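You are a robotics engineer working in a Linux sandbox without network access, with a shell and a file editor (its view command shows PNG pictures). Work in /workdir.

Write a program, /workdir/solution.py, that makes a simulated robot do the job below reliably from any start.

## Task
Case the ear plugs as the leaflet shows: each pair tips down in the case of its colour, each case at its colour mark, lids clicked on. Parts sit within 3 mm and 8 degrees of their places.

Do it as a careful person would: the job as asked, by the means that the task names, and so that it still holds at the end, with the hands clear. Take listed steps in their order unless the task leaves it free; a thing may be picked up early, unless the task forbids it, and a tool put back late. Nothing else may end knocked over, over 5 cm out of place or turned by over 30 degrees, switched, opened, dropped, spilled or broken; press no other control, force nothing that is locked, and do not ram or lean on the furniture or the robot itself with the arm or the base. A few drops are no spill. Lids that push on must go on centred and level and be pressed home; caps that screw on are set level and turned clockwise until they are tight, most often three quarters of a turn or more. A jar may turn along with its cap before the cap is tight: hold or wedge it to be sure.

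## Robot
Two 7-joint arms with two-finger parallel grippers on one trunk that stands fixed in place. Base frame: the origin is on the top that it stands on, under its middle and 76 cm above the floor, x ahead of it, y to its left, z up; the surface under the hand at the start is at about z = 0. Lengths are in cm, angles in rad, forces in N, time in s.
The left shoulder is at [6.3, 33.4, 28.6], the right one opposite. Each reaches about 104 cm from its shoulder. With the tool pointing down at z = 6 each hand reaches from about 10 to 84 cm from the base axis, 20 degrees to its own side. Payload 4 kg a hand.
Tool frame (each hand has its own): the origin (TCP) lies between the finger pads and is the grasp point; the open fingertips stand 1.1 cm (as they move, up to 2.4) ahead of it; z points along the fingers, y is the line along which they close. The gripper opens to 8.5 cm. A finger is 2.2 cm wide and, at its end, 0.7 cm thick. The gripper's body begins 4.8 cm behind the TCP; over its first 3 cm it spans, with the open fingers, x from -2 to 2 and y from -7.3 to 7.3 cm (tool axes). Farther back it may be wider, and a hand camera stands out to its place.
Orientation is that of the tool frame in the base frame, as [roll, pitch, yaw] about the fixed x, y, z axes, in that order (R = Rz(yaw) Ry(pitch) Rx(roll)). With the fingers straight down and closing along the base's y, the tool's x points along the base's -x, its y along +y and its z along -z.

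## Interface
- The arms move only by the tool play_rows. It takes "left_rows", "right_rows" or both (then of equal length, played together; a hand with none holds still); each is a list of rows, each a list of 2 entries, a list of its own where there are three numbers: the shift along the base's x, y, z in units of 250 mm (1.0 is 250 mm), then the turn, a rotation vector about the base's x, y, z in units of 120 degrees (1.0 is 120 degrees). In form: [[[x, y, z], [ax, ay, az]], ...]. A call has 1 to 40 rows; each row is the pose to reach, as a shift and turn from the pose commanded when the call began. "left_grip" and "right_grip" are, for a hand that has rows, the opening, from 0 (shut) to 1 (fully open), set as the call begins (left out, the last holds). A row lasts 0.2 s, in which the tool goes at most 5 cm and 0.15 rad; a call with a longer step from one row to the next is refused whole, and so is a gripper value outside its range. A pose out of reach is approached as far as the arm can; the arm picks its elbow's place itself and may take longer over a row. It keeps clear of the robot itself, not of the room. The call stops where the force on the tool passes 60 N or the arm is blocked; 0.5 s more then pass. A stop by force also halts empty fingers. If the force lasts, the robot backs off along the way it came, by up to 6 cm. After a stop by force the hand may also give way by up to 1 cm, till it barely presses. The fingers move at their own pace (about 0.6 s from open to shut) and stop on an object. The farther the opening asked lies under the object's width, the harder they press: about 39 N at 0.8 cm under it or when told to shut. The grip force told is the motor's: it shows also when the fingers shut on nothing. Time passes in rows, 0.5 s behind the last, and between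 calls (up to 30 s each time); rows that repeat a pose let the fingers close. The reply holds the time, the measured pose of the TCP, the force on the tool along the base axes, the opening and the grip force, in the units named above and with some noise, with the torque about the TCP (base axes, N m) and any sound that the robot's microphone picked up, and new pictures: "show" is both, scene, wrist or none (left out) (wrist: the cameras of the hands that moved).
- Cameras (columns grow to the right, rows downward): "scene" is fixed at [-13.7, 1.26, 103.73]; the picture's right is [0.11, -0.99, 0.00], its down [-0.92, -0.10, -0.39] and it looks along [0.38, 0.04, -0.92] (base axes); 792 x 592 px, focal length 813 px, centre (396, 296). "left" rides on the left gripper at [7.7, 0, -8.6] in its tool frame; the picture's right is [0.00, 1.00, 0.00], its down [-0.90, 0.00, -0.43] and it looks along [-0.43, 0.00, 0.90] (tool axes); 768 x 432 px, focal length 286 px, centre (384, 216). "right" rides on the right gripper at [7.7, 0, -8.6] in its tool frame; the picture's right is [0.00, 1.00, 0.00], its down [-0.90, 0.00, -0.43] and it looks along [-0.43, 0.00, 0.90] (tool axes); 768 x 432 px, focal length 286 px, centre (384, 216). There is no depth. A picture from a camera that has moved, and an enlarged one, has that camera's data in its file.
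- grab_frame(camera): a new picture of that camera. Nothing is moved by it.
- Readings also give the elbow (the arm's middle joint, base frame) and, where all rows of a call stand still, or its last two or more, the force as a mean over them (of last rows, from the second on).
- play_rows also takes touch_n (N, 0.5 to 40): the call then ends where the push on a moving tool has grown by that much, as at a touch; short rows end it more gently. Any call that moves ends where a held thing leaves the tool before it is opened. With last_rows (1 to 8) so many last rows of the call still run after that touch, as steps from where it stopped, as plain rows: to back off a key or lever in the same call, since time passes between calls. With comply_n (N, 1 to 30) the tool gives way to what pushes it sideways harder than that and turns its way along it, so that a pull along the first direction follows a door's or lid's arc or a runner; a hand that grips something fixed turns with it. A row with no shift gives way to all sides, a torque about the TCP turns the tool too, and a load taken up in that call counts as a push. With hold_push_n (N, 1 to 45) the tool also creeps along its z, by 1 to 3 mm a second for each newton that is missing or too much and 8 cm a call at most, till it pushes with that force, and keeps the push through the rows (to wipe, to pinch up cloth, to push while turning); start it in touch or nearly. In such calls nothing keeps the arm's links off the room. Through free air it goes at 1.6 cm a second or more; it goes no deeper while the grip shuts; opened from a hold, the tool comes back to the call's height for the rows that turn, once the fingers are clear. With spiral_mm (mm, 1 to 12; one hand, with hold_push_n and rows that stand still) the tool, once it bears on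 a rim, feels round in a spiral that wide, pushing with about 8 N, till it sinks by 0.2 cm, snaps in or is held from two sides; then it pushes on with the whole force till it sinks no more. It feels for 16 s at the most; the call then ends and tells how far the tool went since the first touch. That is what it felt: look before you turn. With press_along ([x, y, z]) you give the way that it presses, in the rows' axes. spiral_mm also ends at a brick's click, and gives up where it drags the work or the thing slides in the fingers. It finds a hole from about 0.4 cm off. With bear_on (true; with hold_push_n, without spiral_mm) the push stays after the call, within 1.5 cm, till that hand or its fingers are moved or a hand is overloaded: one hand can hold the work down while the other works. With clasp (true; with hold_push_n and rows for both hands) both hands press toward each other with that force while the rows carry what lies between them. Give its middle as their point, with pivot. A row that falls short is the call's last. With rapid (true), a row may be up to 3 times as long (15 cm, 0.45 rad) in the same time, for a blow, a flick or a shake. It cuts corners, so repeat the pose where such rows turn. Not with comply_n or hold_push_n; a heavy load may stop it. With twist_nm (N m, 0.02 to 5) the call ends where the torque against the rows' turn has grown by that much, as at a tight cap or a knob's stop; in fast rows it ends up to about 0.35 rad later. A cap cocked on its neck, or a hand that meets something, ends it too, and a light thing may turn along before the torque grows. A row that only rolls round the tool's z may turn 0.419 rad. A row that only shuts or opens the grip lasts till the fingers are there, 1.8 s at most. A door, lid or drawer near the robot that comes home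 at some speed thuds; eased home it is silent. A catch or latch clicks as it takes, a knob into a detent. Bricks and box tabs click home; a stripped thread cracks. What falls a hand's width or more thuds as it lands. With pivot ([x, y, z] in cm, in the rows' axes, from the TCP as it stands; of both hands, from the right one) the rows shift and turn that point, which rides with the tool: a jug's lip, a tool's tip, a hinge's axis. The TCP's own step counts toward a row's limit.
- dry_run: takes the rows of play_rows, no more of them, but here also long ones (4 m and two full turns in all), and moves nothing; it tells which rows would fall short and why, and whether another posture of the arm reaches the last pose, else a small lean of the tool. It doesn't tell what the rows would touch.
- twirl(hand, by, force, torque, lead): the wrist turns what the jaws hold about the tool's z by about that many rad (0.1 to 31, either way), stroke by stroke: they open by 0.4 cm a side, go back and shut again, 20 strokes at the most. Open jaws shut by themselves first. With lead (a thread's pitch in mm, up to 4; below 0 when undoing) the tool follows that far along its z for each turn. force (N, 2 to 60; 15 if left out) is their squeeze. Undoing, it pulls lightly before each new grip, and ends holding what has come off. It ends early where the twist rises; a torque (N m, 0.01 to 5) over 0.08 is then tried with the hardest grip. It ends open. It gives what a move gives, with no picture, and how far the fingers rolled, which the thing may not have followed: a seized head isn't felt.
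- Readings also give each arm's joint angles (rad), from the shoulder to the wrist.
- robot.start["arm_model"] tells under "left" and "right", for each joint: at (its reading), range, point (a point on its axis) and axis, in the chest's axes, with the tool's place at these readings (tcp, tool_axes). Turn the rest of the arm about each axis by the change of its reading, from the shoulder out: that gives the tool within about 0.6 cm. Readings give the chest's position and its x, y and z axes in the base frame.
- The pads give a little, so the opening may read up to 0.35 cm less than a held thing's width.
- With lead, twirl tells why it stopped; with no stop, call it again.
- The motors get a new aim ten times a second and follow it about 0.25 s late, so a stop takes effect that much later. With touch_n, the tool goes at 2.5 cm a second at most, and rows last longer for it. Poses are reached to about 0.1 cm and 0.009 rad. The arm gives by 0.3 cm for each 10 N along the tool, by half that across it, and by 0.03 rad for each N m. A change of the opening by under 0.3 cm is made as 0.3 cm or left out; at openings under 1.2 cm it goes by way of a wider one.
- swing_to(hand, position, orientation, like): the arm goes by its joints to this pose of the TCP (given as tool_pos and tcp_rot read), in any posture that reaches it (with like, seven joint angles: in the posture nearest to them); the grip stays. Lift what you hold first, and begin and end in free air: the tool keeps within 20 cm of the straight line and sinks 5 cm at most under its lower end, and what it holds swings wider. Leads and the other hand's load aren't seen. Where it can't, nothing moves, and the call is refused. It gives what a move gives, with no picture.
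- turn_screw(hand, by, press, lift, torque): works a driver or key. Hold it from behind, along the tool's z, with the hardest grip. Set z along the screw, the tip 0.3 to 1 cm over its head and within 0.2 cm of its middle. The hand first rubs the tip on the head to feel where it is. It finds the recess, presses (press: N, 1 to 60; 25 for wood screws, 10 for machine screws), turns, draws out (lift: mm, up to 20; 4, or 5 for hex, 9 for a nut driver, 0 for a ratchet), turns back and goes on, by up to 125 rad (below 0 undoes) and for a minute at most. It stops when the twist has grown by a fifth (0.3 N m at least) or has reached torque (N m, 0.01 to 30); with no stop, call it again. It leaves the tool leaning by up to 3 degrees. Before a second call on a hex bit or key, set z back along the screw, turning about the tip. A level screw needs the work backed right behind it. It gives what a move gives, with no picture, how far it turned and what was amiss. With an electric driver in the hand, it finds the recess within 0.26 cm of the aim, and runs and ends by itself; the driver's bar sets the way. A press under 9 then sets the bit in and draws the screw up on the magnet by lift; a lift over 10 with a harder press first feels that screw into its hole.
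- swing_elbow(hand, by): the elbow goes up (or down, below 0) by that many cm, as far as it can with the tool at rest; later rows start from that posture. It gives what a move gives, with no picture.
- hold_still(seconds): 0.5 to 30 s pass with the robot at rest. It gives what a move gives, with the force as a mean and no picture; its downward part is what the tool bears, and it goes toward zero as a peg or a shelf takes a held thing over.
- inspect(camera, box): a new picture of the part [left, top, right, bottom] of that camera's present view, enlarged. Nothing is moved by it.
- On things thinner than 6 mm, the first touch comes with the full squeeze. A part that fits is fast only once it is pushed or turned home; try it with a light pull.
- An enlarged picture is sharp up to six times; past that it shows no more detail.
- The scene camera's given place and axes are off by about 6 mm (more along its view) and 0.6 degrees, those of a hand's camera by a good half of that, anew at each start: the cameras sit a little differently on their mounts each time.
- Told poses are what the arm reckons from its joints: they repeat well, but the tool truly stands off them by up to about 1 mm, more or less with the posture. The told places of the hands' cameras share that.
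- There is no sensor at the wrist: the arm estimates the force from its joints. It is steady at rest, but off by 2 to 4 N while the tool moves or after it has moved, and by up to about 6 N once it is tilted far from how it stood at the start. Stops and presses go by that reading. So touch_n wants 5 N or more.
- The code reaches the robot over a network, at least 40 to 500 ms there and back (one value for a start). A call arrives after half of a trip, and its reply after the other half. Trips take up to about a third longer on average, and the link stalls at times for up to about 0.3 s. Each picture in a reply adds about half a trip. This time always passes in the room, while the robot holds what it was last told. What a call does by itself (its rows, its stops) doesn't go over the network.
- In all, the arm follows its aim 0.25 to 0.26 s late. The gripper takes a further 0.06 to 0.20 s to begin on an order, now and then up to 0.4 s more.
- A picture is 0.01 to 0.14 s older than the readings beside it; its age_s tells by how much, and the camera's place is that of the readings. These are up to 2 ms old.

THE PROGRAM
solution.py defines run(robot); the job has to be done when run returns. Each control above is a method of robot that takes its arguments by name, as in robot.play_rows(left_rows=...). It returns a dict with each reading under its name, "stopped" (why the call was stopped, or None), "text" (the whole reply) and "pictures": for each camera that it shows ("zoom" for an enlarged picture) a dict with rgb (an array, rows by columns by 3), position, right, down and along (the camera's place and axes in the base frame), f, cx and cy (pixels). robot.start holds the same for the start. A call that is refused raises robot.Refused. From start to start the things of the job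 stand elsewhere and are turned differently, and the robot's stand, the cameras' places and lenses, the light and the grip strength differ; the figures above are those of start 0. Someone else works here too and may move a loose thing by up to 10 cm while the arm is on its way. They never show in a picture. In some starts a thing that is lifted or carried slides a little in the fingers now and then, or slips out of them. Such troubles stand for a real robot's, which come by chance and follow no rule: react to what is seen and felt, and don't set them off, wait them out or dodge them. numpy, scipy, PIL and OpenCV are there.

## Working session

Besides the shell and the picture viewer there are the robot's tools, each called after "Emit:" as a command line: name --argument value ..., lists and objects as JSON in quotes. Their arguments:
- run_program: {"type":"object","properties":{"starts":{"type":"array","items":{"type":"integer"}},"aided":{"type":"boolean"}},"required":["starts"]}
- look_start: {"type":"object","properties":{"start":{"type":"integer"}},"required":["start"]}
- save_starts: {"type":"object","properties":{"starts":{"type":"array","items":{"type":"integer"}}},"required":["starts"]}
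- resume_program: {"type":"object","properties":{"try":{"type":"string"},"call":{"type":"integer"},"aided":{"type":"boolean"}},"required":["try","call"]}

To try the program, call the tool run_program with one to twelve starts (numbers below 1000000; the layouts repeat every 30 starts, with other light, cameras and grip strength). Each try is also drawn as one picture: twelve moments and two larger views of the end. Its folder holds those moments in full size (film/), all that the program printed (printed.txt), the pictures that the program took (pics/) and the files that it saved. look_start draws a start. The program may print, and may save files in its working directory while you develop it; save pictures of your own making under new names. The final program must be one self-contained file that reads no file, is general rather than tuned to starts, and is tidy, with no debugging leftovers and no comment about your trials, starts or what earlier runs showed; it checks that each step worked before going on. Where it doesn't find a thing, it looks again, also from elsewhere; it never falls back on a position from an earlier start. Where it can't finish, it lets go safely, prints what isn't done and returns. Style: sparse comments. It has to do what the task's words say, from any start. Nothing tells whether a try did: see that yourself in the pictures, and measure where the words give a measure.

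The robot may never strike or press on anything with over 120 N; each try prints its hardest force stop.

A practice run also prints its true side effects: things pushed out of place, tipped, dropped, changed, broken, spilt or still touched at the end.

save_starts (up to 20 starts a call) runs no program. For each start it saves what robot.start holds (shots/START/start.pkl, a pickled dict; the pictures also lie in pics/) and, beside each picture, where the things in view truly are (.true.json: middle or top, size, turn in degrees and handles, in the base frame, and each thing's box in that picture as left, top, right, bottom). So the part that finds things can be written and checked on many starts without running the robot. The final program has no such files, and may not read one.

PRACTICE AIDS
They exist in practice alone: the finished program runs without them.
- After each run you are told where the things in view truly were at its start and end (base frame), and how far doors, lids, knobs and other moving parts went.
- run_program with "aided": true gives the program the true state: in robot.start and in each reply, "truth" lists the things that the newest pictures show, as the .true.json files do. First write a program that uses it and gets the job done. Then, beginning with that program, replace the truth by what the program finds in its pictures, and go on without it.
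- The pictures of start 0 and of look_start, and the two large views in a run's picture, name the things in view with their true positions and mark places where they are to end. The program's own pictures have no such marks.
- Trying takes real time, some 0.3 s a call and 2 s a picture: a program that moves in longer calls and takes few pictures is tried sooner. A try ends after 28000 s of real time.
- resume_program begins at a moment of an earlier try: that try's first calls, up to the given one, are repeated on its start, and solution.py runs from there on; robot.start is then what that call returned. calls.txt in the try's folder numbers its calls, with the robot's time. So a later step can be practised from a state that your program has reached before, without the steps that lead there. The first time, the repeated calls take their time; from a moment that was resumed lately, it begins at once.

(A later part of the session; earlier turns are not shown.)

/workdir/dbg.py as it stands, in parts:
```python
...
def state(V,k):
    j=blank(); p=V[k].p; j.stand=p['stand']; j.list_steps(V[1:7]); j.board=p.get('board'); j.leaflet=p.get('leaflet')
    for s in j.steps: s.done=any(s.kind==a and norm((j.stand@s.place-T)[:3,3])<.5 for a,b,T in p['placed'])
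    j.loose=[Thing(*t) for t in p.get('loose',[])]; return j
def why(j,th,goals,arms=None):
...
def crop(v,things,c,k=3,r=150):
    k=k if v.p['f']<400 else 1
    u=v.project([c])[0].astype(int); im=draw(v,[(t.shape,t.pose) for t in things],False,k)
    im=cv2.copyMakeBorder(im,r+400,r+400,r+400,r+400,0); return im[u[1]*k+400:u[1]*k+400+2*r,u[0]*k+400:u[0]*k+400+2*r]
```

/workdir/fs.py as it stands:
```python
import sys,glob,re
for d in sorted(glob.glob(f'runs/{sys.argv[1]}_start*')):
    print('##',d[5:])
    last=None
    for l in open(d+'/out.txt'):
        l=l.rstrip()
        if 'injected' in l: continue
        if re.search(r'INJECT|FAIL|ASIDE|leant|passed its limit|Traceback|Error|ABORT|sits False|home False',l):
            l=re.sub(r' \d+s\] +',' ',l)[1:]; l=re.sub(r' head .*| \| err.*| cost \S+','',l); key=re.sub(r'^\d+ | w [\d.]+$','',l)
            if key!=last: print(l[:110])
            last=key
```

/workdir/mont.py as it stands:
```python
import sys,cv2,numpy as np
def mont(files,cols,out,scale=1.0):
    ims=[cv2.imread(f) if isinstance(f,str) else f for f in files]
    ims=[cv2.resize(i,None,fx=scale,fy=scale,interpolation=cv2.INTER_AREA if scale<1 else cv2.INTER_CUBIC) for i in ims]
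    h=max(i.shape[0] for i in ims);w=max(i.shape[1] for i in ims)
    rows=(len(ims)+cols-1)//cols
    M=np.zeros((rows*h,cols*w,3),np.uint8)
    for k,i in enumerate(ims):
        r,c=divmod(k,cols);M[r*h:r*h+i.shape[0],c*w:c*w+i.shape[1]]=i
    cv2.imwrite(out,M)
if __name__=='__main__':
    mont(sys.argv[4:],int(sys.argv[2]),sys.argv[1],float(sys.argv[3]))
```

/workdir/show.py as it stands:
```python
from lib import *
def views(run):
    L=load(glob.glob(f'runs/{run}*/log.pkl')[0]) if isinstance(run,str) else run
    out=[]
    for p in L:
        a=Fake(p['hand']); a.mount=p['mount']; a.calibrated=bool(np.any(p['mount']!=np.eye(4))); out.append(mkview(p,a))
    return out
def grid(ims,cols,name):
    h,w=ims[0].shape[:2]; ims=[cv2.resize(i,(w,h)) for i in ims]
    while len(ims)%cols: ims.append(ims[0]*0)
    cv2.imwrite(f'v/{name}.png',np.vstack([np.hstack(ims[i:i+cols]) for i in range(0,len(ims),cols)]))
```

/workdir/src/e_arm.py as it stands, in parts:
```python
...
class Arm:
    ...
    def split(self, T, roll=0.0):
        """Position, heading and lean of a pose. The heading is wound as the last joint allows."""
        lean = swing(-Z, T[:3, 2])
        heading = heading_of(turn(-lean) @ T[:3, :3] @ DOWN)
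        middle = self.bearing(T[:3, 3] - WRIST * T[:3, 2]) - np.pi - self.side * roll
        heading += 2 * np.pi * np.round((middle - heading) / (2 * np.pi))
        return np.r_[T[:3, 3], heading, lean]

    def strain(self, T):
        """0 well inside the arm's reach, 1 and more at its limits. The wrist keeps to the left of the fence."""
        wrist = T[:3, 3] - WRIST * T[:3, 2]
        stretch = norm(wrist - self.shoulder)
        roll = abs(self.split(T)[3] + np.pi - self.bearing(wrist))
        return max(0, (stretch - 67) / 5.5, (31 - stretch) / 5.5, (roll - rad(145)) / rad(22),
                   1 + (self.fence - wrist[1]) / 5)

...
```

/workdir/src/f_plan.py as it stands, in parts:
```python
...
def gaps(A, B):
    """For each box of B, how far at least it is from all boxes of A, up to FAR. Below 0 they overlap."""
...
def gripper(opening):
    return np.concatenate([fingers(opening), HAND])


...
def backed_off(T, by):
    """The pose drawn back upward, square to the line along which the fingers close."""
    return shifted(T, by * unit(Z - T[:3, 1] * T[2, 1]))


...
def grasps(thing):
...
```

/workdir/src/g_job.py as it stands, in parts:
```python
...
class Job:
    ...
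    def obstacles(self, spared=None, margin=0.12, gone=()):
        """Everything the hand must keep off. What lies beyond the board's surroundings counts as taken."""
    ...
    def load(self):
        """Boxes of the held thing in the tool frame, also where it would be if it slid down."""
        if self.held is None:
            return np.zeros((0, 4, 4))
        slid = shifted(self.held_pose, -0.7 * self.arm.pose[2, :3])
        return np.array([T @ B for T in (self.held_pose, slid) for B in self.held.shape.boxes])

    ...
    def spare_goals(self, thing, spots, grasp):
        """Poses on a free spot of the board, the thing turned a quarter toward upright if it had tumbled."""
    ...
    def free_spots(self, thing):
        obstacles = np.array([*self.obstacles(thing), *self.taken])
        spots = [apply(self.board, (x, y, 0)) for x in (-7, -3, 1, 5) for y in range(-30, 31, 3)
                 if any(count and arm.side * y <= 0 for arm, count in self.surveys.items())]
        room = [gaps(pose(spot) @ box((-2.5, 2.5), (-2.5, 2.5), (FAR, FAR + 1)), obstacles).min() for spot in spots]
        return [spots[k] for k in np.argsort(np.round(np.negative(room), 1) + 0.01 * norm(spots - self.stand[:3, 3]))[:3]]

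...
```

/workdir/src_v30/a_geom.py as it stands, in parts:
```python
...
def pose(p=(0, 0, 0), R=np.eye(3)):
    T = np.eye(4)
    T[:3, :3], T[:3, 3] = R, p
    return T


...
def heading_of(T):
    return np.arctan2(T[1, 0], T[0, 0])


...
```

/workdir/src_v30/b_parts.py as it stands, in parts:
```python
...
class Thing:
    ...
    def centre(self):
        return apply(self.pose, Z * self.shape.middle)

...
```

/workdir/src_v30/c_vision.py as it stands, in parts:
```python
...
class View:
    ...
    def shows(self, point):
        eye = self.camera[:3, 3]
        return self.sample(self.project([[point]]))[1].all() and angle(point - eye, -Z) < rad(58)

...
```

Emit:
run_program --starts '[63,76,84,31,49]' --aided true

```text
start 63: the program ran to its end; ended at 1168 s after 834 calls; force stops 0; side effects: none; picture: runs/034_start63/film.png
truly, at the start (base frame, cm): sample case middle [29.3, 23.0, 2.1], turned 116.0 degrees; sample ear plug middle [21.3, -31.5, 2.4], turned -5.0 degrees; sample ear plug middle [32.7, -24.0, 2.6], turned -90.0 degrees; sample case middle [34.7, 14.5, 2.1], turned -98.0 degrees; sample ear plug middle [22.5, -25.3, 2.4], turned 54.0 degrees; sample ear plug middle [37.8, -41.1, 1.5], turned -176.0 degrees; sample case middle [35.1, 23.8, 2.1], turned -94.0 degrees; sample ear plug middle [30.4, -38.4, 2.4], turned 115.0 degrees; sample ear plug middle [32.7, -28.2, 2.6], turned -90.0 degrees; sample case middle [18.9, 13.3, 1.7], turned -103.0 degrees; sample ear plug middle [26.3, -28.2, 2.6], turned -90.0 degrees; sample ear plug middle [36.6, -30.7, 2.4], turned 17.0 degrees; sample case lid middle [41.0, 10.5, 2.1], turned 100.0 degrees; sample case lid middle [41.0, 1.3, 2.1], turned 87.0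 degrees; sample case lid middle [40.3, -9.4, 2.1], turned -87.0 degrees; sample case lid middle [43.2, -17.1, 2.1], turned 152.0 degrees
truly, at the end (base frame, cm): sample case middle [30.5, 4.3, 3.5], turned 90.0 degrees; sample ear plug middle [30.5, 5.5, 4.4], turned -11.0 degrees; sample ear plug middle [30.5, 3.2, 4.4], turned -115.0 degrees; sample case middle [30.5, -1.9, 3.5], turned -90.0 degrees; sample ear plug middle [30.5, -0.8, 4.4], turned 49.0 degrees; sample ear plug middle [30.5, -3.0, 4.4], turned 167.0 degrees; sample case middle [30.4, -8.2, 3.5], turned -90.0 degrees; sample ear plug middle [30.5, -36.0, 1.5], turned 149.0 degrees; sample ear plug middle [30.5, -7.0, 4.4], turned -103.0 degrees; sample case middle [30.5, -14.3, 3.5], turned -91.0 degrees; sample ear plug middle [30.5, -15.5, 4.4], turned -103.0 degrees; sample ear plug middle [30.5, -13.1, 4.4], turned 17.0 degrees; sample case lid middle [41.0, 10.5, 2.1], turned 100.0 degrees; sample case lid middle [41.0, 1.3, 2.1], turned 87.0 degrees; sample case lid middle [40.3, -9.4, 2.1], turned -87.0 degrees; sample case lid middle [43.2, -17.1, 2.1], turned 152.0 degrees
red case: injected
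purple plug: the left arm didn't get there: stopped in row 5 (left hand): the held thing left the tool; the commanded pose is now the measured one
purple plug: the purple plug can't be got at
purple plug: the purple plug can't be got at
purple plug: the purple plug can't be got at
purple plug: the purple plug can't be got at
purple plug: the purple plug can't be got at
purple plug: the purple plug can't be got at
purple plug: the purple plug can't be got at
purple plug: the purple plug can't be got at
purple plug: the purple plug can't be got at
purple plug: the purple plug can't be got at
purple plug: the purple plug can't be got at
purple plug: the purple plug can't be got at
purple plug: the purple plug can't be got at
purple plug: the purple plug can't be got at
purple plug: the purple plug can't be got at
Stopped: too many failures.
Not done: purple plug, red lid, teal lid, purple lid, white lid

start 76: the program ran to its end; ended at 893 s after 782 calls; force stops 0; side effects: none; picture: runs/034_start76/film.png
truly, at the start (base frame, cm): sample case middle [21.4, 37.3, 2.1], turned 52.0 degrees; sample ear plug middle [23.9, -25.3, 2.4], turned -36.0 degrees; sample ear plug middle [33.6, -11.0, 2.4], turned 101.0 degrees; sample case middle [34.7, 24.5, 2.1], turned -98.0 degrees; sample ear plug middle [20.0, -10.3, 1.5], turned -51.0 degrees; sample ear plug middle [36.2, -28.8, 2.4], turned -104.0 degrees; sample case middle [35.0, 36.9, 2.1], turned 10.0 degrees; sample ear plug middle [30.1, -31.0, 1.5], turned 45.0 degrees; sample ear plug middle [32.7, -18.2, 2.6], turned -90.0 degrees; sample case middle [21.7, 25.6, 2.1], turned -169.0 degrees; sample ear plug middle [21.4, -18.2, 2.4], turned 179.0 degrees; sample ear plug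 middle [36.4, -20.4, 2.4], turned 118.0 degrees; sample case lid middle [40.9, 20.1, 2.1], turned 79.0 degrees; sample case lid middle [39.2, 14.0, 2.1], turned -179.0 degrees; sample case lid middle [40.0, -2.0, 2.1], turned -170.0 degrees; sample case lid middle [40.3, -8.2, 2.1], turned -92.0 degrees
truly, at the end (base frame, cm): sample case middle [30.5, 14.3, 3.5], turned 90.0 degrees; sample ear plug middle [30.5, 13.1, 4.4], turned 78.0 degrees; sample ear plug middle [30.5, 15.4, 4.4], turned 105.0 degrees; sample case middle [30.5, 8.1, 3.5], turned -90.0 degrees; sample ear plug middle [30.5, 9.2, 4.4], turned -61.0 degrees; sample ear plug middle [30.5, 6.9, 4.4], turned -164.0 degrees; sample case middle [30.5, 1.9, 3.5], turned 90.0 degrees; sample ear plug middle [30.4, 3.0, 4.4], turned 41.0 degrees; sample ear plug middle [30.5, 0.7, 4.4], turned -103.0 degrees; sample case middle [30.5, -4.3, 3.5], turned -90.0 degrees; sample ear plug middle [30.4, -5.5, 4.4], turned 171.0 degrees; sample ear plug middle [30.5, -3.1, 4.4], turned 110.0 degrees; sample case lid middle [30.5, 1.9, 5.3], turned 90.0 degrees; sample case lid middle [30.5, -4.3, 5.4], turned -90.0 degrees; sample case lid middle [30.5, 8.1, 5.3], turned 90.0 degrees; sample case lid middle [30.5, 14.3, 5.4], turned -90.0 degrees
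red plug: the left arm didn't get there: stopped in row 11 (left hand): the held thing left the tool; the commanded pose is now the measured one
red lid: injected
purple lid: the clear lid wasn't caught
purple lid: the clear lid wasn't caught
All done.

start 84: the program ran to its end; ended at 1572 s after 1140 calls; force stops 0; side effects: none; picture: runs/034_start84/film.png
truly, at the start (base frame, cm): sample case middle [18.1, 22.4, 2.1], turned -69.0 degrees; sample ear plug middle [17.9, -34.6, 2.4], turned 171.0 degrees; sample ear plug middle [33.6, -24.7, 2.4], turned 154.0 degrees; sample case middle [28.2, 12.6, 2.1], turned -111.0 degrees; sample ear plug middle [17.2, -22.0, 2.4], turned -43.0 degrees; sample ear plug middle [24.5, -37.9, 2.4], turned -51.0 degrees; sample case middle [24.9, 23.2, 2.1], turned -62.0 degrees; sample ear plug middle [20.8, -41.1, 1.5], turned 41.0 degrees; sample ear plug middle [27.7, -28.2, 2.6], turned -90.0 degrees; sample case middle [13.9, 10.2, 1.6], turned 94.0 degrees; sample ear plug middle [17.6, -26.9, 2.4], turned 2.0 degrees; sample ear plug middle [33.5, -33.1, 2.4], turned -104.0 degrees; sample case lid middle [35.3, 8.2, 2.1], turned -86.0 degrees; sample case lid middle [36.4, -0.1, 2.1], turned 10.0 degrees; sample case lid middle [35.3, -9.4, 2.1], turned -87.0 degrees; sample case lid middle [39.0, -19.0, 2.1], turned -74.0 degrees
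truly, at the end (base frame, cm): sample case middle [25.5, 4.3, 3.5], turned -90.0 degrees; sample ear plug middle [25.5, 3.2, 4.4], turned 77.0 degrees; sample ear plug middle [25.5, 5.5, 4.4], turned 162.0 degrees; sample case middle [25.5, -1.9, 3.5], turned -90.0 degrees; sample ear plug middle [25.5, -0.8, 4.4], turned -43.0 degrees; sample ear plug middle [25.5, -3.1, 4.4], turned -50.0 degrees; sample case middle [25.5, -8.1, 3.5], turned -90.0 degrees; sample ear plug middle [25.5, -7.0, 4.4], turned 38.0 degrees; sample ear plug middle [25.5, -9.3, 4.4], turned -95.0 degrees; sample case middle [25.5, -14.3, 3.5], turned 90.0 degrees; sample ear plug middle [25.5, -13.1, 4.4], turned 10.0 degrees; sample ear plug middle [25.5, -15.4, 4.4], turned -107.0 degrees; sample case lid middle [25.4, 4.4, 5.4], turned -90.0 degrees; sample case lid middle [25.5, -1.9, 5.3], turned -90.0 degrees; sample case lid middle [20.5, 24.7, 2.5], turned 0.0 degrees; sample case lid middle [25.5, -8.1, 5.4], turned -90.0 degrees
teal case: injected
teal case: the teal case lodged on the pocket's rim
red lid: injected
white lid: the clear lid can't be got at
white lid: the lid seems to be upside down
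white lid: the spare spot is taken
Not done: white lid

start 31: the program ran to its end; ended at 1030 s after 819 calls; force stops 0; side effects: none; picture: runs/034_start31/film.png
truly, at the start (base frame, cm): sample case middle [24.1, 20.8, 2.1], turned 93.0 degrees; sample ear plug middle [21.3, -32.4, 2.6], turned -90.0 degrees; sample ear plug middle [29.2, -21.4, 2.4], turned 79.0 degrees; sample case middle [33.8, 15.0, 2.1], turned 172.0 degrees; sample ear plug middle [14.7, -21.9, 1.5], turned 66.0 degrees; sample ear plug middle [23.3, -38.2, 2.4], turned -106.0 degrees; sample case middle [29.4, 28.5, 2.1], turned 178.0 degrees; sample ear plug middle [14.9, -33.9, 1.5], turned -3.0 degrees; sample ear plug middle [30.6, -28.9, 2.4], turned -11.0 degrees; sample case middle [19.0, 12.5, 2.1], turned -63.0 degrees; sample ear plug middle [14.9, -25.5, 1.5], turned -40.0 degrees; sample ear plug middle [27.7, -32.4, 2.6], turned -90.0 degrees; sample case lid middle [35.3, 8.2, 2.1], turned -86.0 degrees; sample case lid middle [35.3, -0.6, 2.1], turned -96.0 degrees; sample case lid middle [38.0, -9.9, 2.1], turned -96.0 degrees; sample case lid middle [35.3, -18.2, 2.1], turned -92.0 degrees
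truly, at the end (base frame, cm): sample case middle [25.5, 4.3, 3.5], turned 90.0 degrees; sample ear plug middle [25.5, 3.1, 4.4], turned -78.0 degrees; sample ear plug middle [25.5, 5.4, 4.4], turned 99.0 degrees; sample case middle [25.5, -1.9, 3.5], turned 90.0 degrees; sample ear plug middle [25.4, -3.1, 4.4], turned 89.0 degrees; sample ear plug middle [25.4, -0.8, 4.4], turned -89.0 degrees; sample case middle [25.5, -8.1, 3.5], turned 90.0 degrees; sample ear plug middle [25.5, -9.3, 4.4], turned -97.0 degrees; sample ear plug middle [25.5, -7.0, 4.4], turned 83.0 degrees; sample case middle [25.5, -14.2, 3.5], turned -90.0 degrees; sample ear plug middle [25.5, -13.1, 4.4], turned -111.0 degrees; sample ear plug middle [25.5, -15.4, 4.4], turned -88.0 degrees; sample case lid middle [25.4, -14.2, 5.4], turned -90.0 degrees; sample case lid middle [25.5, 4.3, 5.3], turned -90.0 degrees; sample case lid middle [25.5, -8.1, 5.3], turned -90.0 degrees; sample case lid middle [25.5, -1.9, 5.3], turned -90.0 degrees
teal case: the teal case isn't where it was
teal plug: the left arm didn't get there: stopped in row 4 (left hand): the held thing left the tool; the commanded pose is now the measured one
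purple plug: the right arm didn't get there: stopped in row 4 (right hand): the held thing left the tool; the commanded pose is now the measured one
teal lid: injected
All done.

start 49: the program ran to its end; ended at 748 s after 669 calls; force stops 0; side effects: none; picture: runs/034_start49/film.png
truly, at the start (base frame, cm): sample case middle [23.6, 30.4, 2.0], turned -147.0 degrees; sample ear plug middle [17.7, -34.7, 2.4], turned -138.0 degrees; sample ear plug middle [31.7, -24.5, 2.4], turned 90.0 degrees; sample case middle [29.7, 14.5, 2.1], turned -98.0 degrees; sample ear plug middle [14.7, -20.6, 1.5], turned 112.0 degrees; sample ear plug middle [25.7, -37.4, 2.4], turned 46.0 degrees; sample case middle [32.0, 21.7, 2.1], turned -14.0 degrees; sample ear plug middle [30.5, -29.9, 2.4], turned -153.0 degrees; sample case middle [23.2, 16.7, 2.1], turned -23.0 degrees; sample ear plug middle [23.6, -27.9, 2.4], turned -164.0 degrees; sample ear plug middle [27.7, -32.4, 2.6], turned -90.0 degrees; sample case lid middle [36.7, 10.1, 2.1], turned 51.0 degrees; sample case lid middle [34.1, -1.0, 2.1], turned -123.0 degrees; sample case lid middle [36.8, -9.3, 2.1], turned 84.0 degrees; sample case lid middle [36.1, -16.5, 2.1], turned 142.0 degrees; sampler leaflet middle [51.0, 8.5, 13.3], turned -90.0 degrees
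truly, at the end (base frame, cm): sample case middle [25.5, 4.3, 3.5], turned 90.0 degrees; sample case middle [25.5, -1.9, 3.5], turned -90.0 degrees; sample ear plug middle [25.5, -0.7, 4.4], turned 108.0 degrees; sample ear plug middle [25.4, -3.0, 4.4], turned 177.0 degrees; sample case middle [25.5, -8.1, 3.5], turned -90.0 degrees; sample ear plug middle [25.6, -9.2, 4.4], turned 137.0 degrees; sample ear plug middle [25.6, -6.9, 4.4], turned 125.0 degrees; sample case middle [25.5, -14.3, 3.5], turned -90.0 degrees; sample ear plug middle [25.5, -13.2, 4.4], turned 109.0 degrees; sample ear plug middle [25.5, -15.5, 4.4], turned -80.0 degrees; sample case lid middle [25.5, 4.3, 5.4], turned 90.0 degrees; sample case lid middle [25.5, -1.9, 5.3], turned -90.0 degrees; sample case lid middle [25.5, -8.1, 5.3], turned 90.0 degrees; sample case lid middle [25.5, -14.3, 5.4], turned 90.0 degrees; camera head middle [25.3, -64.6, 38.6], turned to -0.0 degrees (shut -45.0, open 45.0); camera swivel arm middle [25.6, -63.5, 38.3], turned to -0.0 degrees (shut -90.0, open 90.0)
truly, parts that move: camera swivel arm turns from -90 (shut) to 90 (open) degrees: -0 at the start, -0 to -0 on the way, -0 at the end; camera head turns from -45 (shut) to 45 (open) degrees: -0 at the start, -0 to -0 on the way, -0 at the end
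red lid: injected
teal lid: the clear lid isn't where it was
All done.
```

```bash
cd /workdir && python3 fs.py 034 | cut -c1-130; cat dbg.py lib.py; cat t17.py
```

```text
## 034_start31
80 FAIL the teal case isn't where it was w 4.68
300 FAIL the left arm didn't get there: stopped in row 4 (left hand): the held thing left the tool; the comman
356 plan left ASIDE open 4.4 at [ 14.3 -18.8   0.6]
441 FAIL the right arm didn't get there: stopped in row 4 (right hand): the held thing left the tool; the comm
678 INJECT at [31.   3.5 10. ]
767 plan right ASIDE open 6.9 at [31.1  3.6  2.1]
## 034_start49
457 INJECT at [25.2  4.3 10. ]
551 FAIL the clear lid isn't where it was w 4.68
## 034_start63
67 INJECT at [30.6 10.5  8.7]
393 FAIL the left arm didn't get there: stopped in row 5 (left hand): the held thing left the tool; the comman
418 FAIL the purple plug can't be got at w 8.52
834 ABORT
834 FAIL too many failures w 8.48
## 034_start76
245 FAIL the left arm didn't get there: stopped in row 11 (left hand): the held thing left the tool; the comma
487 INJECT at [38.  17.6 10. ]
615 FAIL the clear lid wasn't caught w 4.73
## 034_start84
87 INJECT at [25.1 -0.6  8.6]
115 FAIL the teal case lodged on the pocket's rim w 3.03
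484 INJECT at [33.  -4.4 10. ]
628 plan right ASIDE open 6.9 at [30.  -3.4  2.7]
635 FAIL the clear lid can't be got at w 6.93
662 plan right ASIDE open 6.9 at [30.1 -3.4  2.8]
671 plan right ASIDE open 6.9 at [30.  -3.6  2. ]
680 plan right ASIDE open 6.9 at [30.3 -3.6  2.3]
720 home False 1.58 off [0.1  0.04]
728 home False 1.65 off [0.06 0.07]
729 FAIL the lid seems to be upside down w 3.21
742 plan right ASIDE open 6.9 at [24.5 15.8  2.1]
751 plan right ASIDE open 6.9 at [24.6 15.8  1.9]
773 plan right ASIDE open 6.9 at [24.5 15.8  2.6]
791 FAIL the spare spot is taken w 5.4
822 plan right ASIDE open 6.9 at [24.3 15.8  2.3]
832 plan right ASIDE open 3.8 at [25.  15.9  2.2]
854 plan right ASIDE open 3.8 at [20.4 24.8  2.6]
from show import *
import collections
class R0: pass
def blank():
    r=R0(); r.start=pickle.load(open('shots/0/start.pkl','rb')); return Job(r)
def state(V,k):
    j=blank(); p=V[k].p; j.stand=p['stand']; j.list_steps(V[1:7]); j.board=p.get('board'); j.leaflet=p.get('leaflet')
    for s in j.steps: s.done=any(s.kind==a and norm((j.stand@s.place-T)[:3,3])<.5 for a,b,T in p['placed'])
    j.loose=[Thing(*t) for t in p.get('loose',[])]; return j
def why(j,th,goals,arms=None):
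    ob=j.obstacles(th); c=collections.Counter(); arms=arms or j.arms
    for g in grasps(th):
        pick=th.pose@g.twist@g.pose; o=goals(g)
        if not o: c['nogoal']+=1; continue
        if min(max(a.strain(pick),a.strain(backed_off(pick,7))) for a in arms)>=1: c['strain']+=1; continue
        if crowding(pick,g.width,g.width+.8,ob)==np.inf:
            B=np.concatenate([backed_off(pick,b)@gripper(g.width+.8) for b in(0,1.5,3.5,7)]); r=gaps(B,ob); k=np.argmin(r)
            c['pick%d/%d'%(k,np.argmin(gaps(ob[k],B))%18)]+=1; continue
        ok=[goal for goal,e in o if crowding(goal@g.pose,g.width,g.width+1,ob)<np.inf]
        if not ok:
            c['place']+=1; continue
        if not any(max(a.strain(pick),a.strain(goal@g.pose))<1 for a in arms for goal in ok): c['strain2']+=1; continue
        c['ok']+=1
    print(th.name,th.centre.round(1),round(np.degrees(th.tilt)),dict(c.most_common()))
def crop(v,things,c,k=3,r=150):
    k=k if v.p['f']<400 else 1
    u=v.project([c])[0].astype(int); im=draw(v,[(t.shape,t.pose) for t in things],False,k)
    im=cv2.copyMakeBorder(im,r+400,r+400,r+400,r+400,0); return im[u[1]*k+400:u[1]*k+400+2*r,u[0]*k+400:u[0]*k+400+2*r]
import glob,pickle,time,sys,os
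for _f in sorted(glob.glob('/workdir/src/[a-w]_*.py')): exec(compile(open(_f).read(),_f,'exec'))
from dev import load
from mont import mont
STANDS={4:(24.3,-5),15:(24.3,-5),18:(24.3,-5),27:(24.3,-5),7:(29.3,-5),12:(24.3,5),17:(24.3,5),0:(29.3,0),14:(29.3,0),23:(29.3,0),28:(24.3,0)}
class Fake:
    def __init__(s,name): s.name=name; s.mount=np.eye(4); s.calibrated=False
def mkview(p,arm):
    arm.pose,arm.opening=p['tool'],p['opening']; v=View(p,arm); v.p=p; return v
def draw(v,items,mask=True,k=1):
    im=cv2.resize(np.ascontiguousarray(v.p['rgb'][...,::-1] if hasattr(v,'p') else v.rgb[...,::-1].astype(np.uint8)),None,fx=k,fy=k,interpolation=cv2.INTER_CUBIC)
    if mask:
        cs,_=cv2.findContours(v.hidden,cv2.RETR_LIST,cv2.CHAIN_APPROX_NONE); cv2.drawContours(im,[c*k for c in cs],-1,(0,255,255),1)
    for sh,T in items:
        for P,n,c in outlines(sh,T,v,'any'):
            for u in v.project(P): cv2.circle(im,tuple(np.clip(np.round((u+.5)*k-.5),-9999,9999).astype(int).tolist()),0 if k==1 else 1,(0,255,0),-1)
    return im
def sets():
    for f in sorted(glob.glob('/workdir/runs/009_*/log.pkl')+glob.glob('/workdir/runs/010_*/log.pkl')):
        yield int(f.split('start')[1].split('/')[0]),load(f)
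NAMES={'case':'sample case','plug':'sample ear plug','lid':'sample case lid'}
def cmp(th,TR):
    ts=[t for t in TR if t['name']==NAMES[th.kind]]
    if not ts: return None,None,None,None
    t=min(ts,key=lambda t:norm(th.centre-t['centre']))
    dy=(np.degrees(heading_of(th.pose))-t['yaw']+90)%180-90 if th.kind!='plug' else 0
    return t,th.centre-t['centre'],np.degrees(th.tilt)-t['tilt'],dy
from dbg import *
from multiprocessing import Pool
L=load('runs/029_start16/log.pkl'); V=views(L)
k0=[i for i,p in enumerate(L) if sum(t[0]=='plug' for t in p['loose'])==8 and len(p['placed'])==4][0]
base=state(V,k0)
def one(seed):
    rng=np.random.default_rng(seed)
    j=copy.copy(base); j.loose=[copy.deepcopy(t) for t in base.loose]; j.steps=copy.deepcopy(base.steps)
    j.surveys={a:1 for a in j.arms}; j.arm=j.arms[1]
    off=np.array([rng.choice([-5,0]),rng.choice([0,-5,-10]),0]); j.stand=shifted(j.stand,off); j.board=shifted(j.board,off); j.leaflet=shifted(j.leaflet,off)
    for t in j.loose: t.pose=shifted(t.pose,off)
    n=rng.integers(8); steps=[s for s in j.steps if s.kind=='plug']
    for s in steps[:n+1]:
        j.loose.remove([t for t in j.loose if t.name==s.name][0])
    for s in steps[:n]: s.done=True
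    st=steps[n]; ob=j.obstacles(None,0)
    while True:
        p=j.board[:3,3]+[rng.uniform(-17,8),rng.uniform(-42,-8),0]
        on=abs(p[0]-j.board[0,3])<12 and abs(p[1]-j.board[1,3])<35
        R=turn(Z*rng.uniform(0,7))@turn(Y*rad(80))
        T=resting_at(np.r_[p[:2],j.board[2,3] if on else 0],PLUG,pose(R=R)); T=shifted(T,-Z*.05)
        th=Thing('plug',st.colour,T,0.9)
        B=grown(shifted(T,Z*.3)@np.array(PLUG.boxes),0)
        if gaps(B,ob).min()>0.0 and p[0]>11: break
    j.loose.append(th)
    r='direct' if j.options(th,st) else 'aside' if j.options(th) else 'neigh' if j.in_the_way(th) else 'none'
    return r,(th.centre-j.board[:3,3]).round(1),th.centre.round(1),round(np.degrees(np.arctan2(T[1,2],T[0,2]))),n
if __name__=='__main__':
    print([ (t.name,(t.centre-base.board[:3,3]).round(1).tolist()) for t in base.loose if t.kind=='plug'])
    t=time.time()
    with Pool(os.cpu_count()) as P: R=P.map(one,range(int(sys.argv[1])),1)
    print(collections.Counter(r[0] for r in R),time.time()-t)
    for r in R:
        if r[0] in('none','neigh'): print(*r)
```

```bash
cd /workdir && grep -n "" runs/034_start63/out.txt | sed -n '/\[38[0-9] /,/\[45[0-9] /p' | cut -c1-220 | head -30; cat > t9.py <<'E'
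from dbg import *
L=load('runs/034_start63/log.pkl'); V=views(L)
ks=[i for i,p in enumerate(L) if p['call']>420]
k=ks[0]; j=state(V,k); j.surveys={a:1 for a in j.arms}; j.arm=j.arms[1]
print(j.board[:3,3],np.degrees(heading_of(j.board)))
for t in j.loose: print(t.name,t.centre.round(2),round(np.degrees(t.tilt)),round(t.score,2),np.degrees(np.arctan2(t.pose[1,2],t.pose[0,2])).round())
th=[t for t in j.loose if t.name=='purple plug'][0]
why(j,th,partial(j.spare_goals,th,j.free_spots(th)))
vs=[v for v in V[k-16:k+8] if v.shows(th.centre)]
ims=[crop(v,[th],th.centre) for v in vs[:8]]
cv2.imwrite('v/a.png',np.vstack([np.hstack(ims[:4]),np.hstack(ims[4:8])]) if len(ims)==8 else np.hstack(ims[:4]))
E
python3 t9.py
```

```text
98:[385 547s]   seen purple plug [ 30.28 -38.3    2.4 ] tilt 0 sc 0.98 | err [-0.12  0.1  -0.  ] ttilt 0 dyaw 0.0
99:[389 554s]   shut 0.48 [-1.4, -0.6, 1.8]
100:[393 558s]     . play_rows [[-0.7, -1.0, -0.2]] ['stopped in row 5 (left hand): the held thing left the tool; the commanded pose is now the measured one']
101:[393 558s]   FAIL the left arm didn't get there: stopped in row 5 (left hand): the held thing left the tool; the commanded pose is now the measured one w 0.0
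102:[418 585s]   seen clear lid [40.99 10.47  2.16] tilt 0 sc 0.87 | err [-0.01 -0.03  0.06] ttilt 0 dyaw 0.0
103:[418 585s]   seen clear lid [40.98  1.27  2.14] tilt 0 sc 0.71 | err [-0.02 -0.03  0.04] ttilt 0 dyaw 0.2
104:[418 585s] stock wp0.89 pp0.88 wp0.87 cl0.85 cl0.84 cl0.79 cl0.79 leaflet [17.1 13.6]
105:[418 585s]   FAIL the purple plug can't be got at w 8.52
106:[445 622s] stock pp0.90 cl0.89 wp0.86 cl0.85 wp0.79 cl0.75 cl0.69 leaflet [17.1 13.6]
107:[445 622s]   FAIL the purple plug can't be got at w 8.52
108:[472 660s]   seen clear lid [40.99 10.48  2.16] tilt 0 sc 0.88 | err [-0.01 -0.02  0.06] ttilt 0 dyaw 0.2
109:[472 660s] stock pp0.89 cl0.89 cl0.85 wp0.84 wp0.80 cl0.72 cl0.67 leaflet [17.1 13.6]
110:[472 660s]   FAIL the purple plug can't be got at w 8.52
111:[499 697s]   seen clear lid [40.99 10.53  2.05] tilt 0 sc 0.70 | err [-0.01  0.03 -0.05] ttilt 0 dyaw 0.5
112:[499 697s] stock pp0.91 wp0.87 cl0.85 cl0.79 cl0.79 wp0.78 cl0.77 leaflet [17.1 13.6]
113:[499 697s]   FAIL the purple plug can't be got at w 8.52
114:[523 731s]   seen clear lid [40.97 10.52  2.15] tilt 0 sc 0.66 | err [-0.03  0.02  0.05] ttilt 0 dyaw 0.4
115:[523 731s] stock pp0.91 wp0.89 cl0.85 cl0.84 cl0.80 wp0.78 cl0.74 leaflet [17.1 13.6]
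116:[523 731s]   FAIL the purple plug can't be got at w 8.52
117:[550 768s]   seen clear lid [41.01 10.53  2.05] tilt 0 sc 0.77 | err [ 0.01  0.03 -0.05] ttilt 0 dyaw 0.5
118:[550 768s] stock pp0.89 cl0.85 wp0.84 wp0.84 cl0.82 cl0.78 cl0.76 leaflet [17.1 13.6]
119:[550 768s]   FAIL the purple plug can't be got at w 8.52
120:[574 804s]   seen clear lid [41.   10.51  2.16] tilt 0 sc 0.85 | err [0.   0.01 0.06] ttilt 0 dyaw 0.2
121:[574 804s]   seen clear lid [41.04  1.29  2.08] tilt 0 sc 0.74 | err [ 0.04 -0.01 -0.02] ttilt 0 dyaw -0.1
122:[574 804s] stock wp0.91 pp0.89 wp0.88 cl0.85 cl0.85 cl0.79 cl0.78 leaflet [17.1 13.6]
123:[574 804s]   FAIL the purple plug can't be got at w 8.52
124:[601 840s] stock pp0.90 wp0.89 cl0.87 cl0.85 wp0.80 cl0.75 cl0.72 leaflet [17.1 13.6]
125:[601 840s]   FAIL the purple plug can't be got at w 8.52
126:[628 878s]   seen clear lid [40.97 10.49  2.16] tilt 0 sc 0.90 | err [-0.03 -0.01  0.06] ttilt 0 dyaw 0.4
127:[628 878s] stock pp0.89 cl0.88 cl0.85 wp0.84 wp0.84 cl0.72 cl0.64 leaflet [17.1 13.6]
[32.41419929 -5.01803972  0.90090735] -0.08126405013396808
white plug [ 36.56 -30.69   2.4 ] 0 0.89 165.0
purple plug [ 30.4  -36.02   1.5 ] 80 0.45 70.0
white plug [ 26.27 -28.18   2.55] 0 0.87 142.0
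clear lid [40.98 10.53  2.16] 0 0.85 -158.0
clear lid [ 43.21 -17.08   2.06] 0 0.84 -160.0
clear lid [41.    1.31  2.05] 0 0.79 177.0
clear lid [40.3  -9.39  2.08] 0 0.79 -167.0
purple plug [ 30.4 -36.    1.5] 80 {'strain': 499, 'pick16/1': 413, 'nogoal': 336, 'pick16/0': 318, 'pick16/3': 66, 'pick13/13': 60, 'pick13/14': 60, 'pick14/17': 46, 'pick13/15': 40, 'pick16/2': 38, 'pick13/16': 20, 'pick15/17': 14, 'pick2/16': 10, 'pick1/13': 10, 'pick0/17': 7, 'pick16/17': 5, 'pick14/1': 4, 'pick14/0': 4, 'pick15/3': 4, 'pick15/5': 2, 'pick15/8': 2}
```

View /workdir/v/a.png

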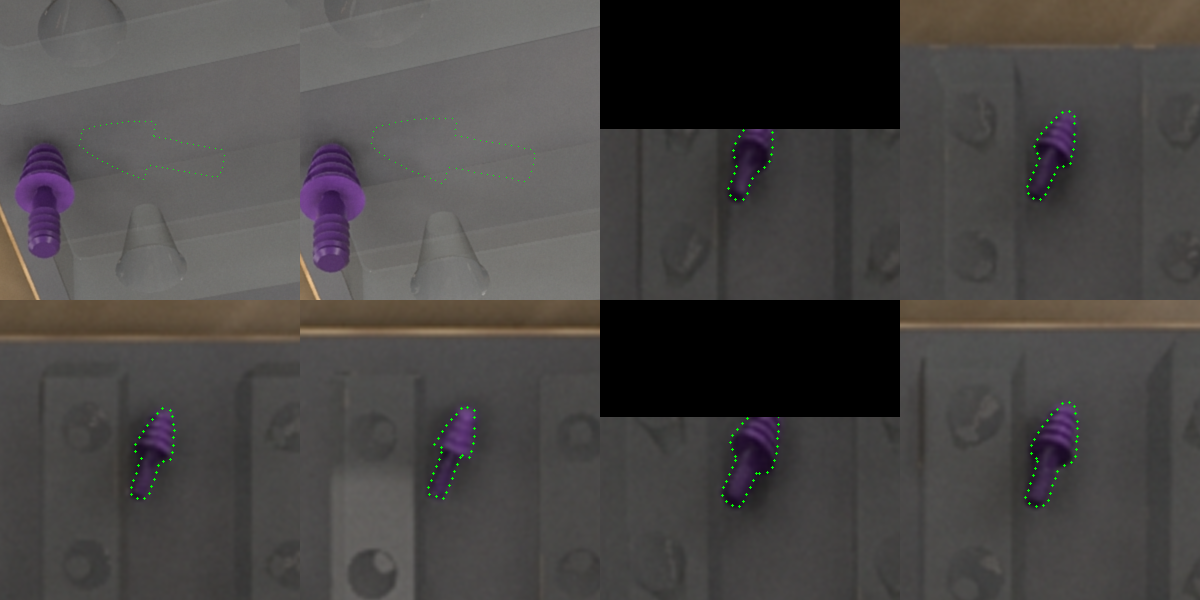

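```bash
cd /workdir && cat > t9.py <<'E'
from dbg import *
L=load('runs/034_start63/log.pkl'); V=views(L)
ks=[i for i,p in enumerate(L) if p['call']>420]
k=ks[0]; j=state(V,k); j.surveys={a:1 for a in j.arms}; j.arm=j.arms[1]; j.arms[0].fence=j.stand[1,3]-32
th=[t for t in j.loose if t.name=='purple plug'][0]
ob=j.obstacles(th); sp=j.free_spots(th); print([s.round(1) for s in sp])
for g in grasps(th):
    if g.width<2.5: continue
    pick=th.pose@g.twist@g.pose; a=j.arms[0].split(pick)
    B=np.concatenate([backed_off(pick,b)@gripper(g.width+.8) for b in(0,1.5,3.5,7)]); r=gaps(B,ob); kk=np.argmin(r)
    if kk in(15,16) and r[kk]<-.15: continue
    print(round(g.cost,1),pick[:2,3].round(1),np.degrees(a[3:]).round(),[round(max(x.strain(pick),x.strain(backed_off(pick,7))),2) for x in j.arms],kk,np.argmin(gaps(ob[kk],B))%18,r[kk].round(2),len(j.spare_goals(th,sp,g)))
E
python3 t9.py
```

```text
[array([29.4, 16. ,  0.9]), array([25.4, 16. ,  0.9]), array([33.4, 16. ,  0.9])]
1.9 [ 29.3 -35.6] [-20. -10. -28.   0.] [np.float64(4.0), 0] 2 16 -1.42 12
1.9 [ 29.3 -35.6] [-200.  -10.  -28.    0.] [np.float64(4.0), 0] 2 16 -1.42 12
2.1 [ 29.5 -35.7] [-20. -10. -28.   0.] [np.float64(3.96), 0] 2 16 -1.25 12
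2.1 [ 29.1 -35.5] [-20. -10. -28.   0.] [np.float64(4.04), 0] 2 16 -1.59 12
2.1 [ 29.1 -35.5] [-200.  -10.  -28.    0.] [np.float64(4.04), 0] 2 16 -1.59 12
2.1 [ 29.5 -35.7] [-200.  -10.  -28.    0.] [np.float64(3.96), 0] 2 16 -1.25 12
2.4 [ 28.9 -35.5] [-20. -10. -28.   0.] [np.float64(4.07), 0] 2 16 -1.77 12
2.4 [ 28.9 -35.5] [-200.  -10.  -28.    0.] [np.float64(4.07), 0] 2 16 -1.77 12
2.5 [ 28.9 -35.5] [-20.  -7. -19.   0.] [np.float64(3.23), np.float64(0.07)] 14 1 -0.52 12
2.5 [ 28.9 -35.5] [-200.   -7.  -19.    0.] [np.float64(3.23), np.float64(0.07)] 14 0 -0.52 12
2.7 [ 28.7 -35.4] [-20. -10. -28.   0.] [np.float64(4.1), 0] 2 16 -1.94 12
2.7 [ 28.7 -35.4] [-200.  -10.  -28.    0.] [np.float64(4.1), 0] 2 16 -1.94 12
3.2 [ 29.2 -35.9] [-365.   -3.  -30.    0.] [np.float64(4.26), np.float64(0.35)] 1 13 -2.5 12
3.2 [ 29.2 -35.9] [-185.   -3.  -30.    0.] [np.float64(4.26), np.float64(0.35)] 1 13 -2.5 12
3.2 [ 29.4 -35.9] [-365.   -2.  -20.    0.] [np.float64(3.26), np.float64(0.62)] 14 1 -0.34 12
3.2 [ 29.4 -35.9] [-185.   -2.  -20.    0.] [np.float64(3.26), np.float64(0.62)] 14 0 -0.34 12
3.3 [ 29.9 -36. ] [-365.    0.    0.    0.] [np.float64(1.54), np.float64(1.36)] 16 0 0.02 12
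3.3 [ 29.9 -36. ] [-185.    0.    0.    0.] [np.float64(1.19), np.float64(1.36)] 16 1 0.02 12
3.4 [ 29.5 -35.9] [-365.   -1.  -10.    0.] [np.float64(2.24), np.float64(0.96)] 14 1 -0.15 12
3.4 [ 29.5 -35.9] [-185.   -1.  -10.    0.] [np.float64(2.24), np.float64(0.96)] 14 0 -0.15 12
3.4 [ 29.5 -35.9] [-365.   -3.  -30.    0.] [np.float64(4.21), np.float64(0.36)] 1 13 -2.27 12
3.4 [ 29.  -35.9] [-365.   -3.  -30.    0.] [np.float64(4.3), np.float64(0.34)] 1 13 -2.73 12
3.4 [ 29.  -35.9] [-185.   -3.  -30.    0.] [np.float64(4.3), np.float64(0.34)] 1 13 -2.73 12
3.4 [ 29.5 -35.9] [-185.   -3.  -30.    0.] [np.float64(4.21), np.float64(0.36)] 1 13 -2.27 12
3.5 [ 29.1 -35.9] [-365.   -2.  -20.    0.] [np.float64(3.3), np.float64(0.61)] 14 1 -0.43 12
3.5 [ 29.1 -35.9] [-185.   -2.  -20.    0.] [np.float64(3.3), np.float64(0.61)] 14 0 -0.43 12
3.7 [ 29.7 -36. ] [-365.   -3.  -30.    0.] [np.float64(4.16), np.float64(0.38)] 1 13 -2.04 12
3.7 [ 28.8 -35.9] [-365.   -3.  -30.    0.] [np.float64(4.35), np.float64(0.33)] 1 13 -2.96 12
3.7 [ 28.8 -35.9] [-185.   -3.  -30.    0.] [np.float64(4.35), np.float64(0.33)] 1 13 -2.96 12
3.7 [ 29.7 -36. ] [-185.   -3.  -30.    0.] [np.float64(4.16), np.float64(0.38)] 1 13 -2.04 12
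4.4 [ 29.3 -36.2] [-350.    5.  -30.    0.] [np.float64(3.91), np.float64(1.14)] 4 14 -0.78 12
4.4 [ 29.3 -36.2] [-170.    5.  -30.    0.] [np.float64(3.91), np.float64(1.14)] 4 14 -0.78 12
4.6 [ 29.  -36.3] [-350.    5.  -30.    0.] [np.float64(3.95), np.float64(1.14)] 4 14 -0.92 12
4.6 [ 29.  -36.3] [-170.    5.  -30.    0.] [np.float64(3.95), np.float64(1.14)] 4 14 -0.92 12
```

```bash
cd /workdir && sed -n '/^\[62[0-9] /,$p' runs/034_start84/out.txt | grep -v dry_run | cut -c1-190 | sed 's/  */ /g' | head -70
```

```text
[622 890s] . play_rows [[0.2, -1.2, -0.2]] ["stopped in row 11 (right hand): the force on the tool changed by as much as was asked; the commanded pose now lies on the row's line, as far 
[622 890s] press 32 from z 8.90
[623 893s] . play_rows [[0.6, -0.5, 2.9]] ["stopped in row 9 (right hand): the force on the tool changed by as much as was asked; the commanded pose now lies on the row's line, as far al
[625 896s] pressed True 0.04
[625 896s] == white lid
[628 896s] plan right ASIDE cost 1.0 open 6.9 at [30. -3.4 2.7] head 2>-0 lean 2>20
[635 912s] seen clear lid [30.36 -3.37 1.15] tilt 0 sc 0.69 | err [ 0.26 0.03 -1.75] ttilt 124 dyaw 0.3
[635 912s] replan
[635 912s] FAIL the clear lid can't be got at w 6.93
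[659 940s] stock cl0.76 leaflet [17.4 14.3]
[662 940s] plan right ASIDE cost 1.0 open 6.9 at [30.1 -3.4 2.8] head 2>-0 lean 4>20
[668 952s] seen clear lid [30.04 -3.58 1.99] tilt 28 sc 0.55 | err [-0.06 -0.18 -0.91] ttilt 124 dyaw -0.8
[668 952s] replan
[671 952s] plan right ASIDE cost 1.4 open 6.9 at [30. -3.6 2. ] head 1>-0 lean 8>20
[675 958s] seen clear lid [30.44 -3.6 1.92] tilt 60 sc 0.93 | err [ 0.34 -0.2 -0.98] ttilt 124 dyaw 0.3
[677 960s] seen clear lid [30.26 -3.56 2.25] tilt 50 sc 0.64 | err [ 0.16 -0.16 -0.65] ttilt 124 dyaw 0.2
[677 960s] replan
[680 960s] plan right ASIDE cost 1.1 open 6.9 at [30.3 -3.6 2.3] head 2>-0 lean 30>20
[686 968s] seen clear lid [30.09 -3.51 2.45] tilt 53 sc 0.83 | err [-0.01 -0.11 -0.45] ttilt 124 dyaw 0.2
[690 975s] shut 5.4 [1.1, -0.4, -2.1]
[694 981s] held clear lid [28.1 15.79 5.9 ] tilt 1 sc 0.88 | err [-0. -0.01 -0. ] ttilt 177 dyaw 0.1 moved [-0.36 -0.02 0.32] w 5.4
[697 987s] lower short 0.08 off [0.04 0.01] stand [24.27 -5.03]
[702 990s] plan right direct cost 1.3 open 4.7 at [28.5 15.8 2.1] head -90>-90 lean 10>10
[708 999s] seen clear lid [28.4 15.77 2.1 ] tilt 0 sc 0.95 | err [-0. -0.03 0. ] ttilt 180 dyaw -0.6
[712 1006s] shut 3.21 [0.7, -0.8, -0.8]
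[717 1013s] held clear lid [ 17.77 -14.34 8.82] tilt 0 sc 0.97 | err [-0.03 -0.04 0.02] ttilt 180 dyaw 0.1 moved [-0.02 0. -0.07] w 3.21
[718 1013s] stand unseen 0.97
[720 1018s] . play_rows [[0.8, -1.2, 0.6]] ["stopped in row 7 (right hand): the force on the tool changed by as much as was asked; the commanded pose now lies on the row's line, as far a
[720 1018s] lower short 1.58 off [0.1 0.04] stand [24.27 -5.03]
[720 1018s] home False 1.58 off [0.1 0.04]
[725 1023s] held clear lid [ 17.85 -14.3 8.85] tilt 0 sc 0.97 | err [-0.05 0. -0.05] ttilt 180 dyaw 0.1 moved [-0.03 0. 0.01] w 3.21
[726 1023s] stand unseen 0.97
[728 1028s] . play_rows [[0.2, 0.3, 0.1]] ["stopped in row 6 (right hand): the force on the tool changed by as much as was asked; the commanded pose now lies on the row's line, as far al
[728 1028s] lower short 1.65 off [0.06 0.07] stand [24.27 -5.03]
[728 1028s] home False 1.65 off [0.06 0.07]
[729 1030s] FAIL the lid seems to be upside down w 3.21
[732 1035s] held clear lid [24.54 15.84 5.49] tilt 180 sc 0.97 | err [ 0.04 -0.06 -0.11] ttilt 180 dyaw 0.1 moved [ 0.01 0. -0.1 ] w 3.21
[735 1042s] lower short -0.17 off [0.06 0.03] stand [24.27 -5.03]
[742 1047s] plan right ASIDE cost 2.9 open 6.9 at [24.5 15.8 2.1] head -180>-90 lean 60>30
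[748 1058s] seen clear lid [24.59 15.84 1.92] tilt 178 sc 0.99 | err [ 0.09 -0.06 -0.18] ttilt 180 dyaw 0.4
[748 1058s] replan
[751 1058s] plan right ASIDE cost 4.8 open 6.9 at [24.6 15.8 1.9] head -180>-180 lean 30>62
[757 1068s] seen clear lid [24.54 15.86 1.97] tilt 177 sc 0.94 | err [ 0.04 -0.04 -0.13] ttilt 180 dyaw 0.2
[761 1076s] shut 5.4 [1.4, -0.4, -1.4]
[765 1082s] held clear lid [24.42 15.76 6.18] tilt 90 sc 0.72 | err [ 0.12 -0.04 0.08] ttilt 87 dyaw -0.3 moved [ 0. -0.03 0.15] w 5.4
[768 1089s] lower short 0.13 off [-0.02 0. ] stand [24.27 -5.03]
[773 1092s] plan right ASIDE cost 2.5 open 6.9 at [24.5 15.8 2.6] head -0>-0 lean 40>50
[780 1108s] seen clear lid [24.34 15.85 2.31] tilt 89 sc 0.90 | err [-0.06 0.05 -0.19] ttilt 90 dyaw -0.3
[784 1115s] shut 5.4 [0.4, -0.9, -0.9]
[788 1122s] held clear lid [20.19 15.8 5.63] tilt 18 sc 0.94 | err [-0.01 -0. -0.07] ttilt 1 dyaw 1.2 moved [-0.63 -0. 0.09] w 5.4
[790 1126s] . play_rows [[2.3, 3.7, -3.1]] ["stopped in row 6 (right hand): the force on the tool changed by as much as was asked; the commanded pose now lies on the row's line, as far a
[790 1126s] lower short 2.10 off [0. 0.03] stand [24.27 -5.03]
[791 1128s] FAIL the spare spot is taken w 5.4
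[794 1130s] held clear lid [28.44 15.76 4.92] tilt 0 sc 0.60 | err [-0.06 -0.04 -0.78] ttilt 18 dyaw 0.4 moved [ 0. -0.01 -0.66] w 5.4
[796 1134s] . play_rows [[3.1, 1.3, -1.6]] ["stopped in row 4 (right hand): the force on the tool changed by as much as was asked; the commanded pose now lies on the row's line, as far a
[796 1134s] lower short 2.36 off [-0.02 0.12] stand [24.27 -5.03]
[800 1138s] held clear lid [32.43 15.88 5.61] tilt 0 sc 0.62 | err [ 0.03 0.08 -0.79] ttilt 18 dyaw 0.4 moved [-0. 0.01 0.03] w 5.4
[802 1143s] . play_rows [[2.6, 3.1, -1.6]] ["stopped in row 6 (right hand): the force on the tool changed by as much as was asked; the commanded pose now lies on the row's line, as far a
[802 1143s] lower short 2.27 off [-0.03 0.04] stand [24.27 -5.03]
[806 1147s] held clear lid [28.43 18.83 5.53] tilt 0 sc 0.55 | err [-0.07 0.03 -0.77] ttilt 18 dyaw 0.2 moved [-0. 0. 0.] w 5.4
[808 1151s] . play_rows [[1.9, 2.5, -1.0]] ["stopped in row 4 (right hand): the force on the tool changed by as much as was asked; the commanded pose now lies on the row's line, as far a
[808 1151s] lower short 2.42 off [0.02 0.03] stand [24.27 -5.03]
[812 1157s] held clear lid [24.35 15.78 5.61] tilt 89 sc 0.46 | err [-0.65 0.08 -0.19] ttilt 71 dyaw 0.6 moved [ 0. 0.01 -0.23] w 5.4
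[815 1164s] . play_rows [[0.8, -0.9, 1.1]] ["stopped in row 7 (right hand): the force on the tool changed by as much as was asked; the commanded pose now lies on the row's line, as far a
[815 1164s] lower short 0.28 off [-0.02 0.02] stand [24.27 -5.03]
[822 1168s] plan right ASIDE cost 2.9 open 6.9 at [24.3 15.8 2.3] head -180>-90 lean 40>49
[829 1182s] seen clear lid [25. 15.88 2.2 ] tilt 111 sc 0.70 | err [-0.6 0.08 -0.3 ] ttilt 90 dyaw 4.3
[829 1182s] replan
[832 1182s] plan right ASIDE cost 7.0 open 3.8 at [25. 15.9 2.2] head -87>-0 lean 21>4
[838 1192s] seen clear lid [24.93 15.62 1.96] tilt 107 sc 0.71 | err [-0.67 -0.18 -0.54] ttilt 90 dyaw -1.7
```

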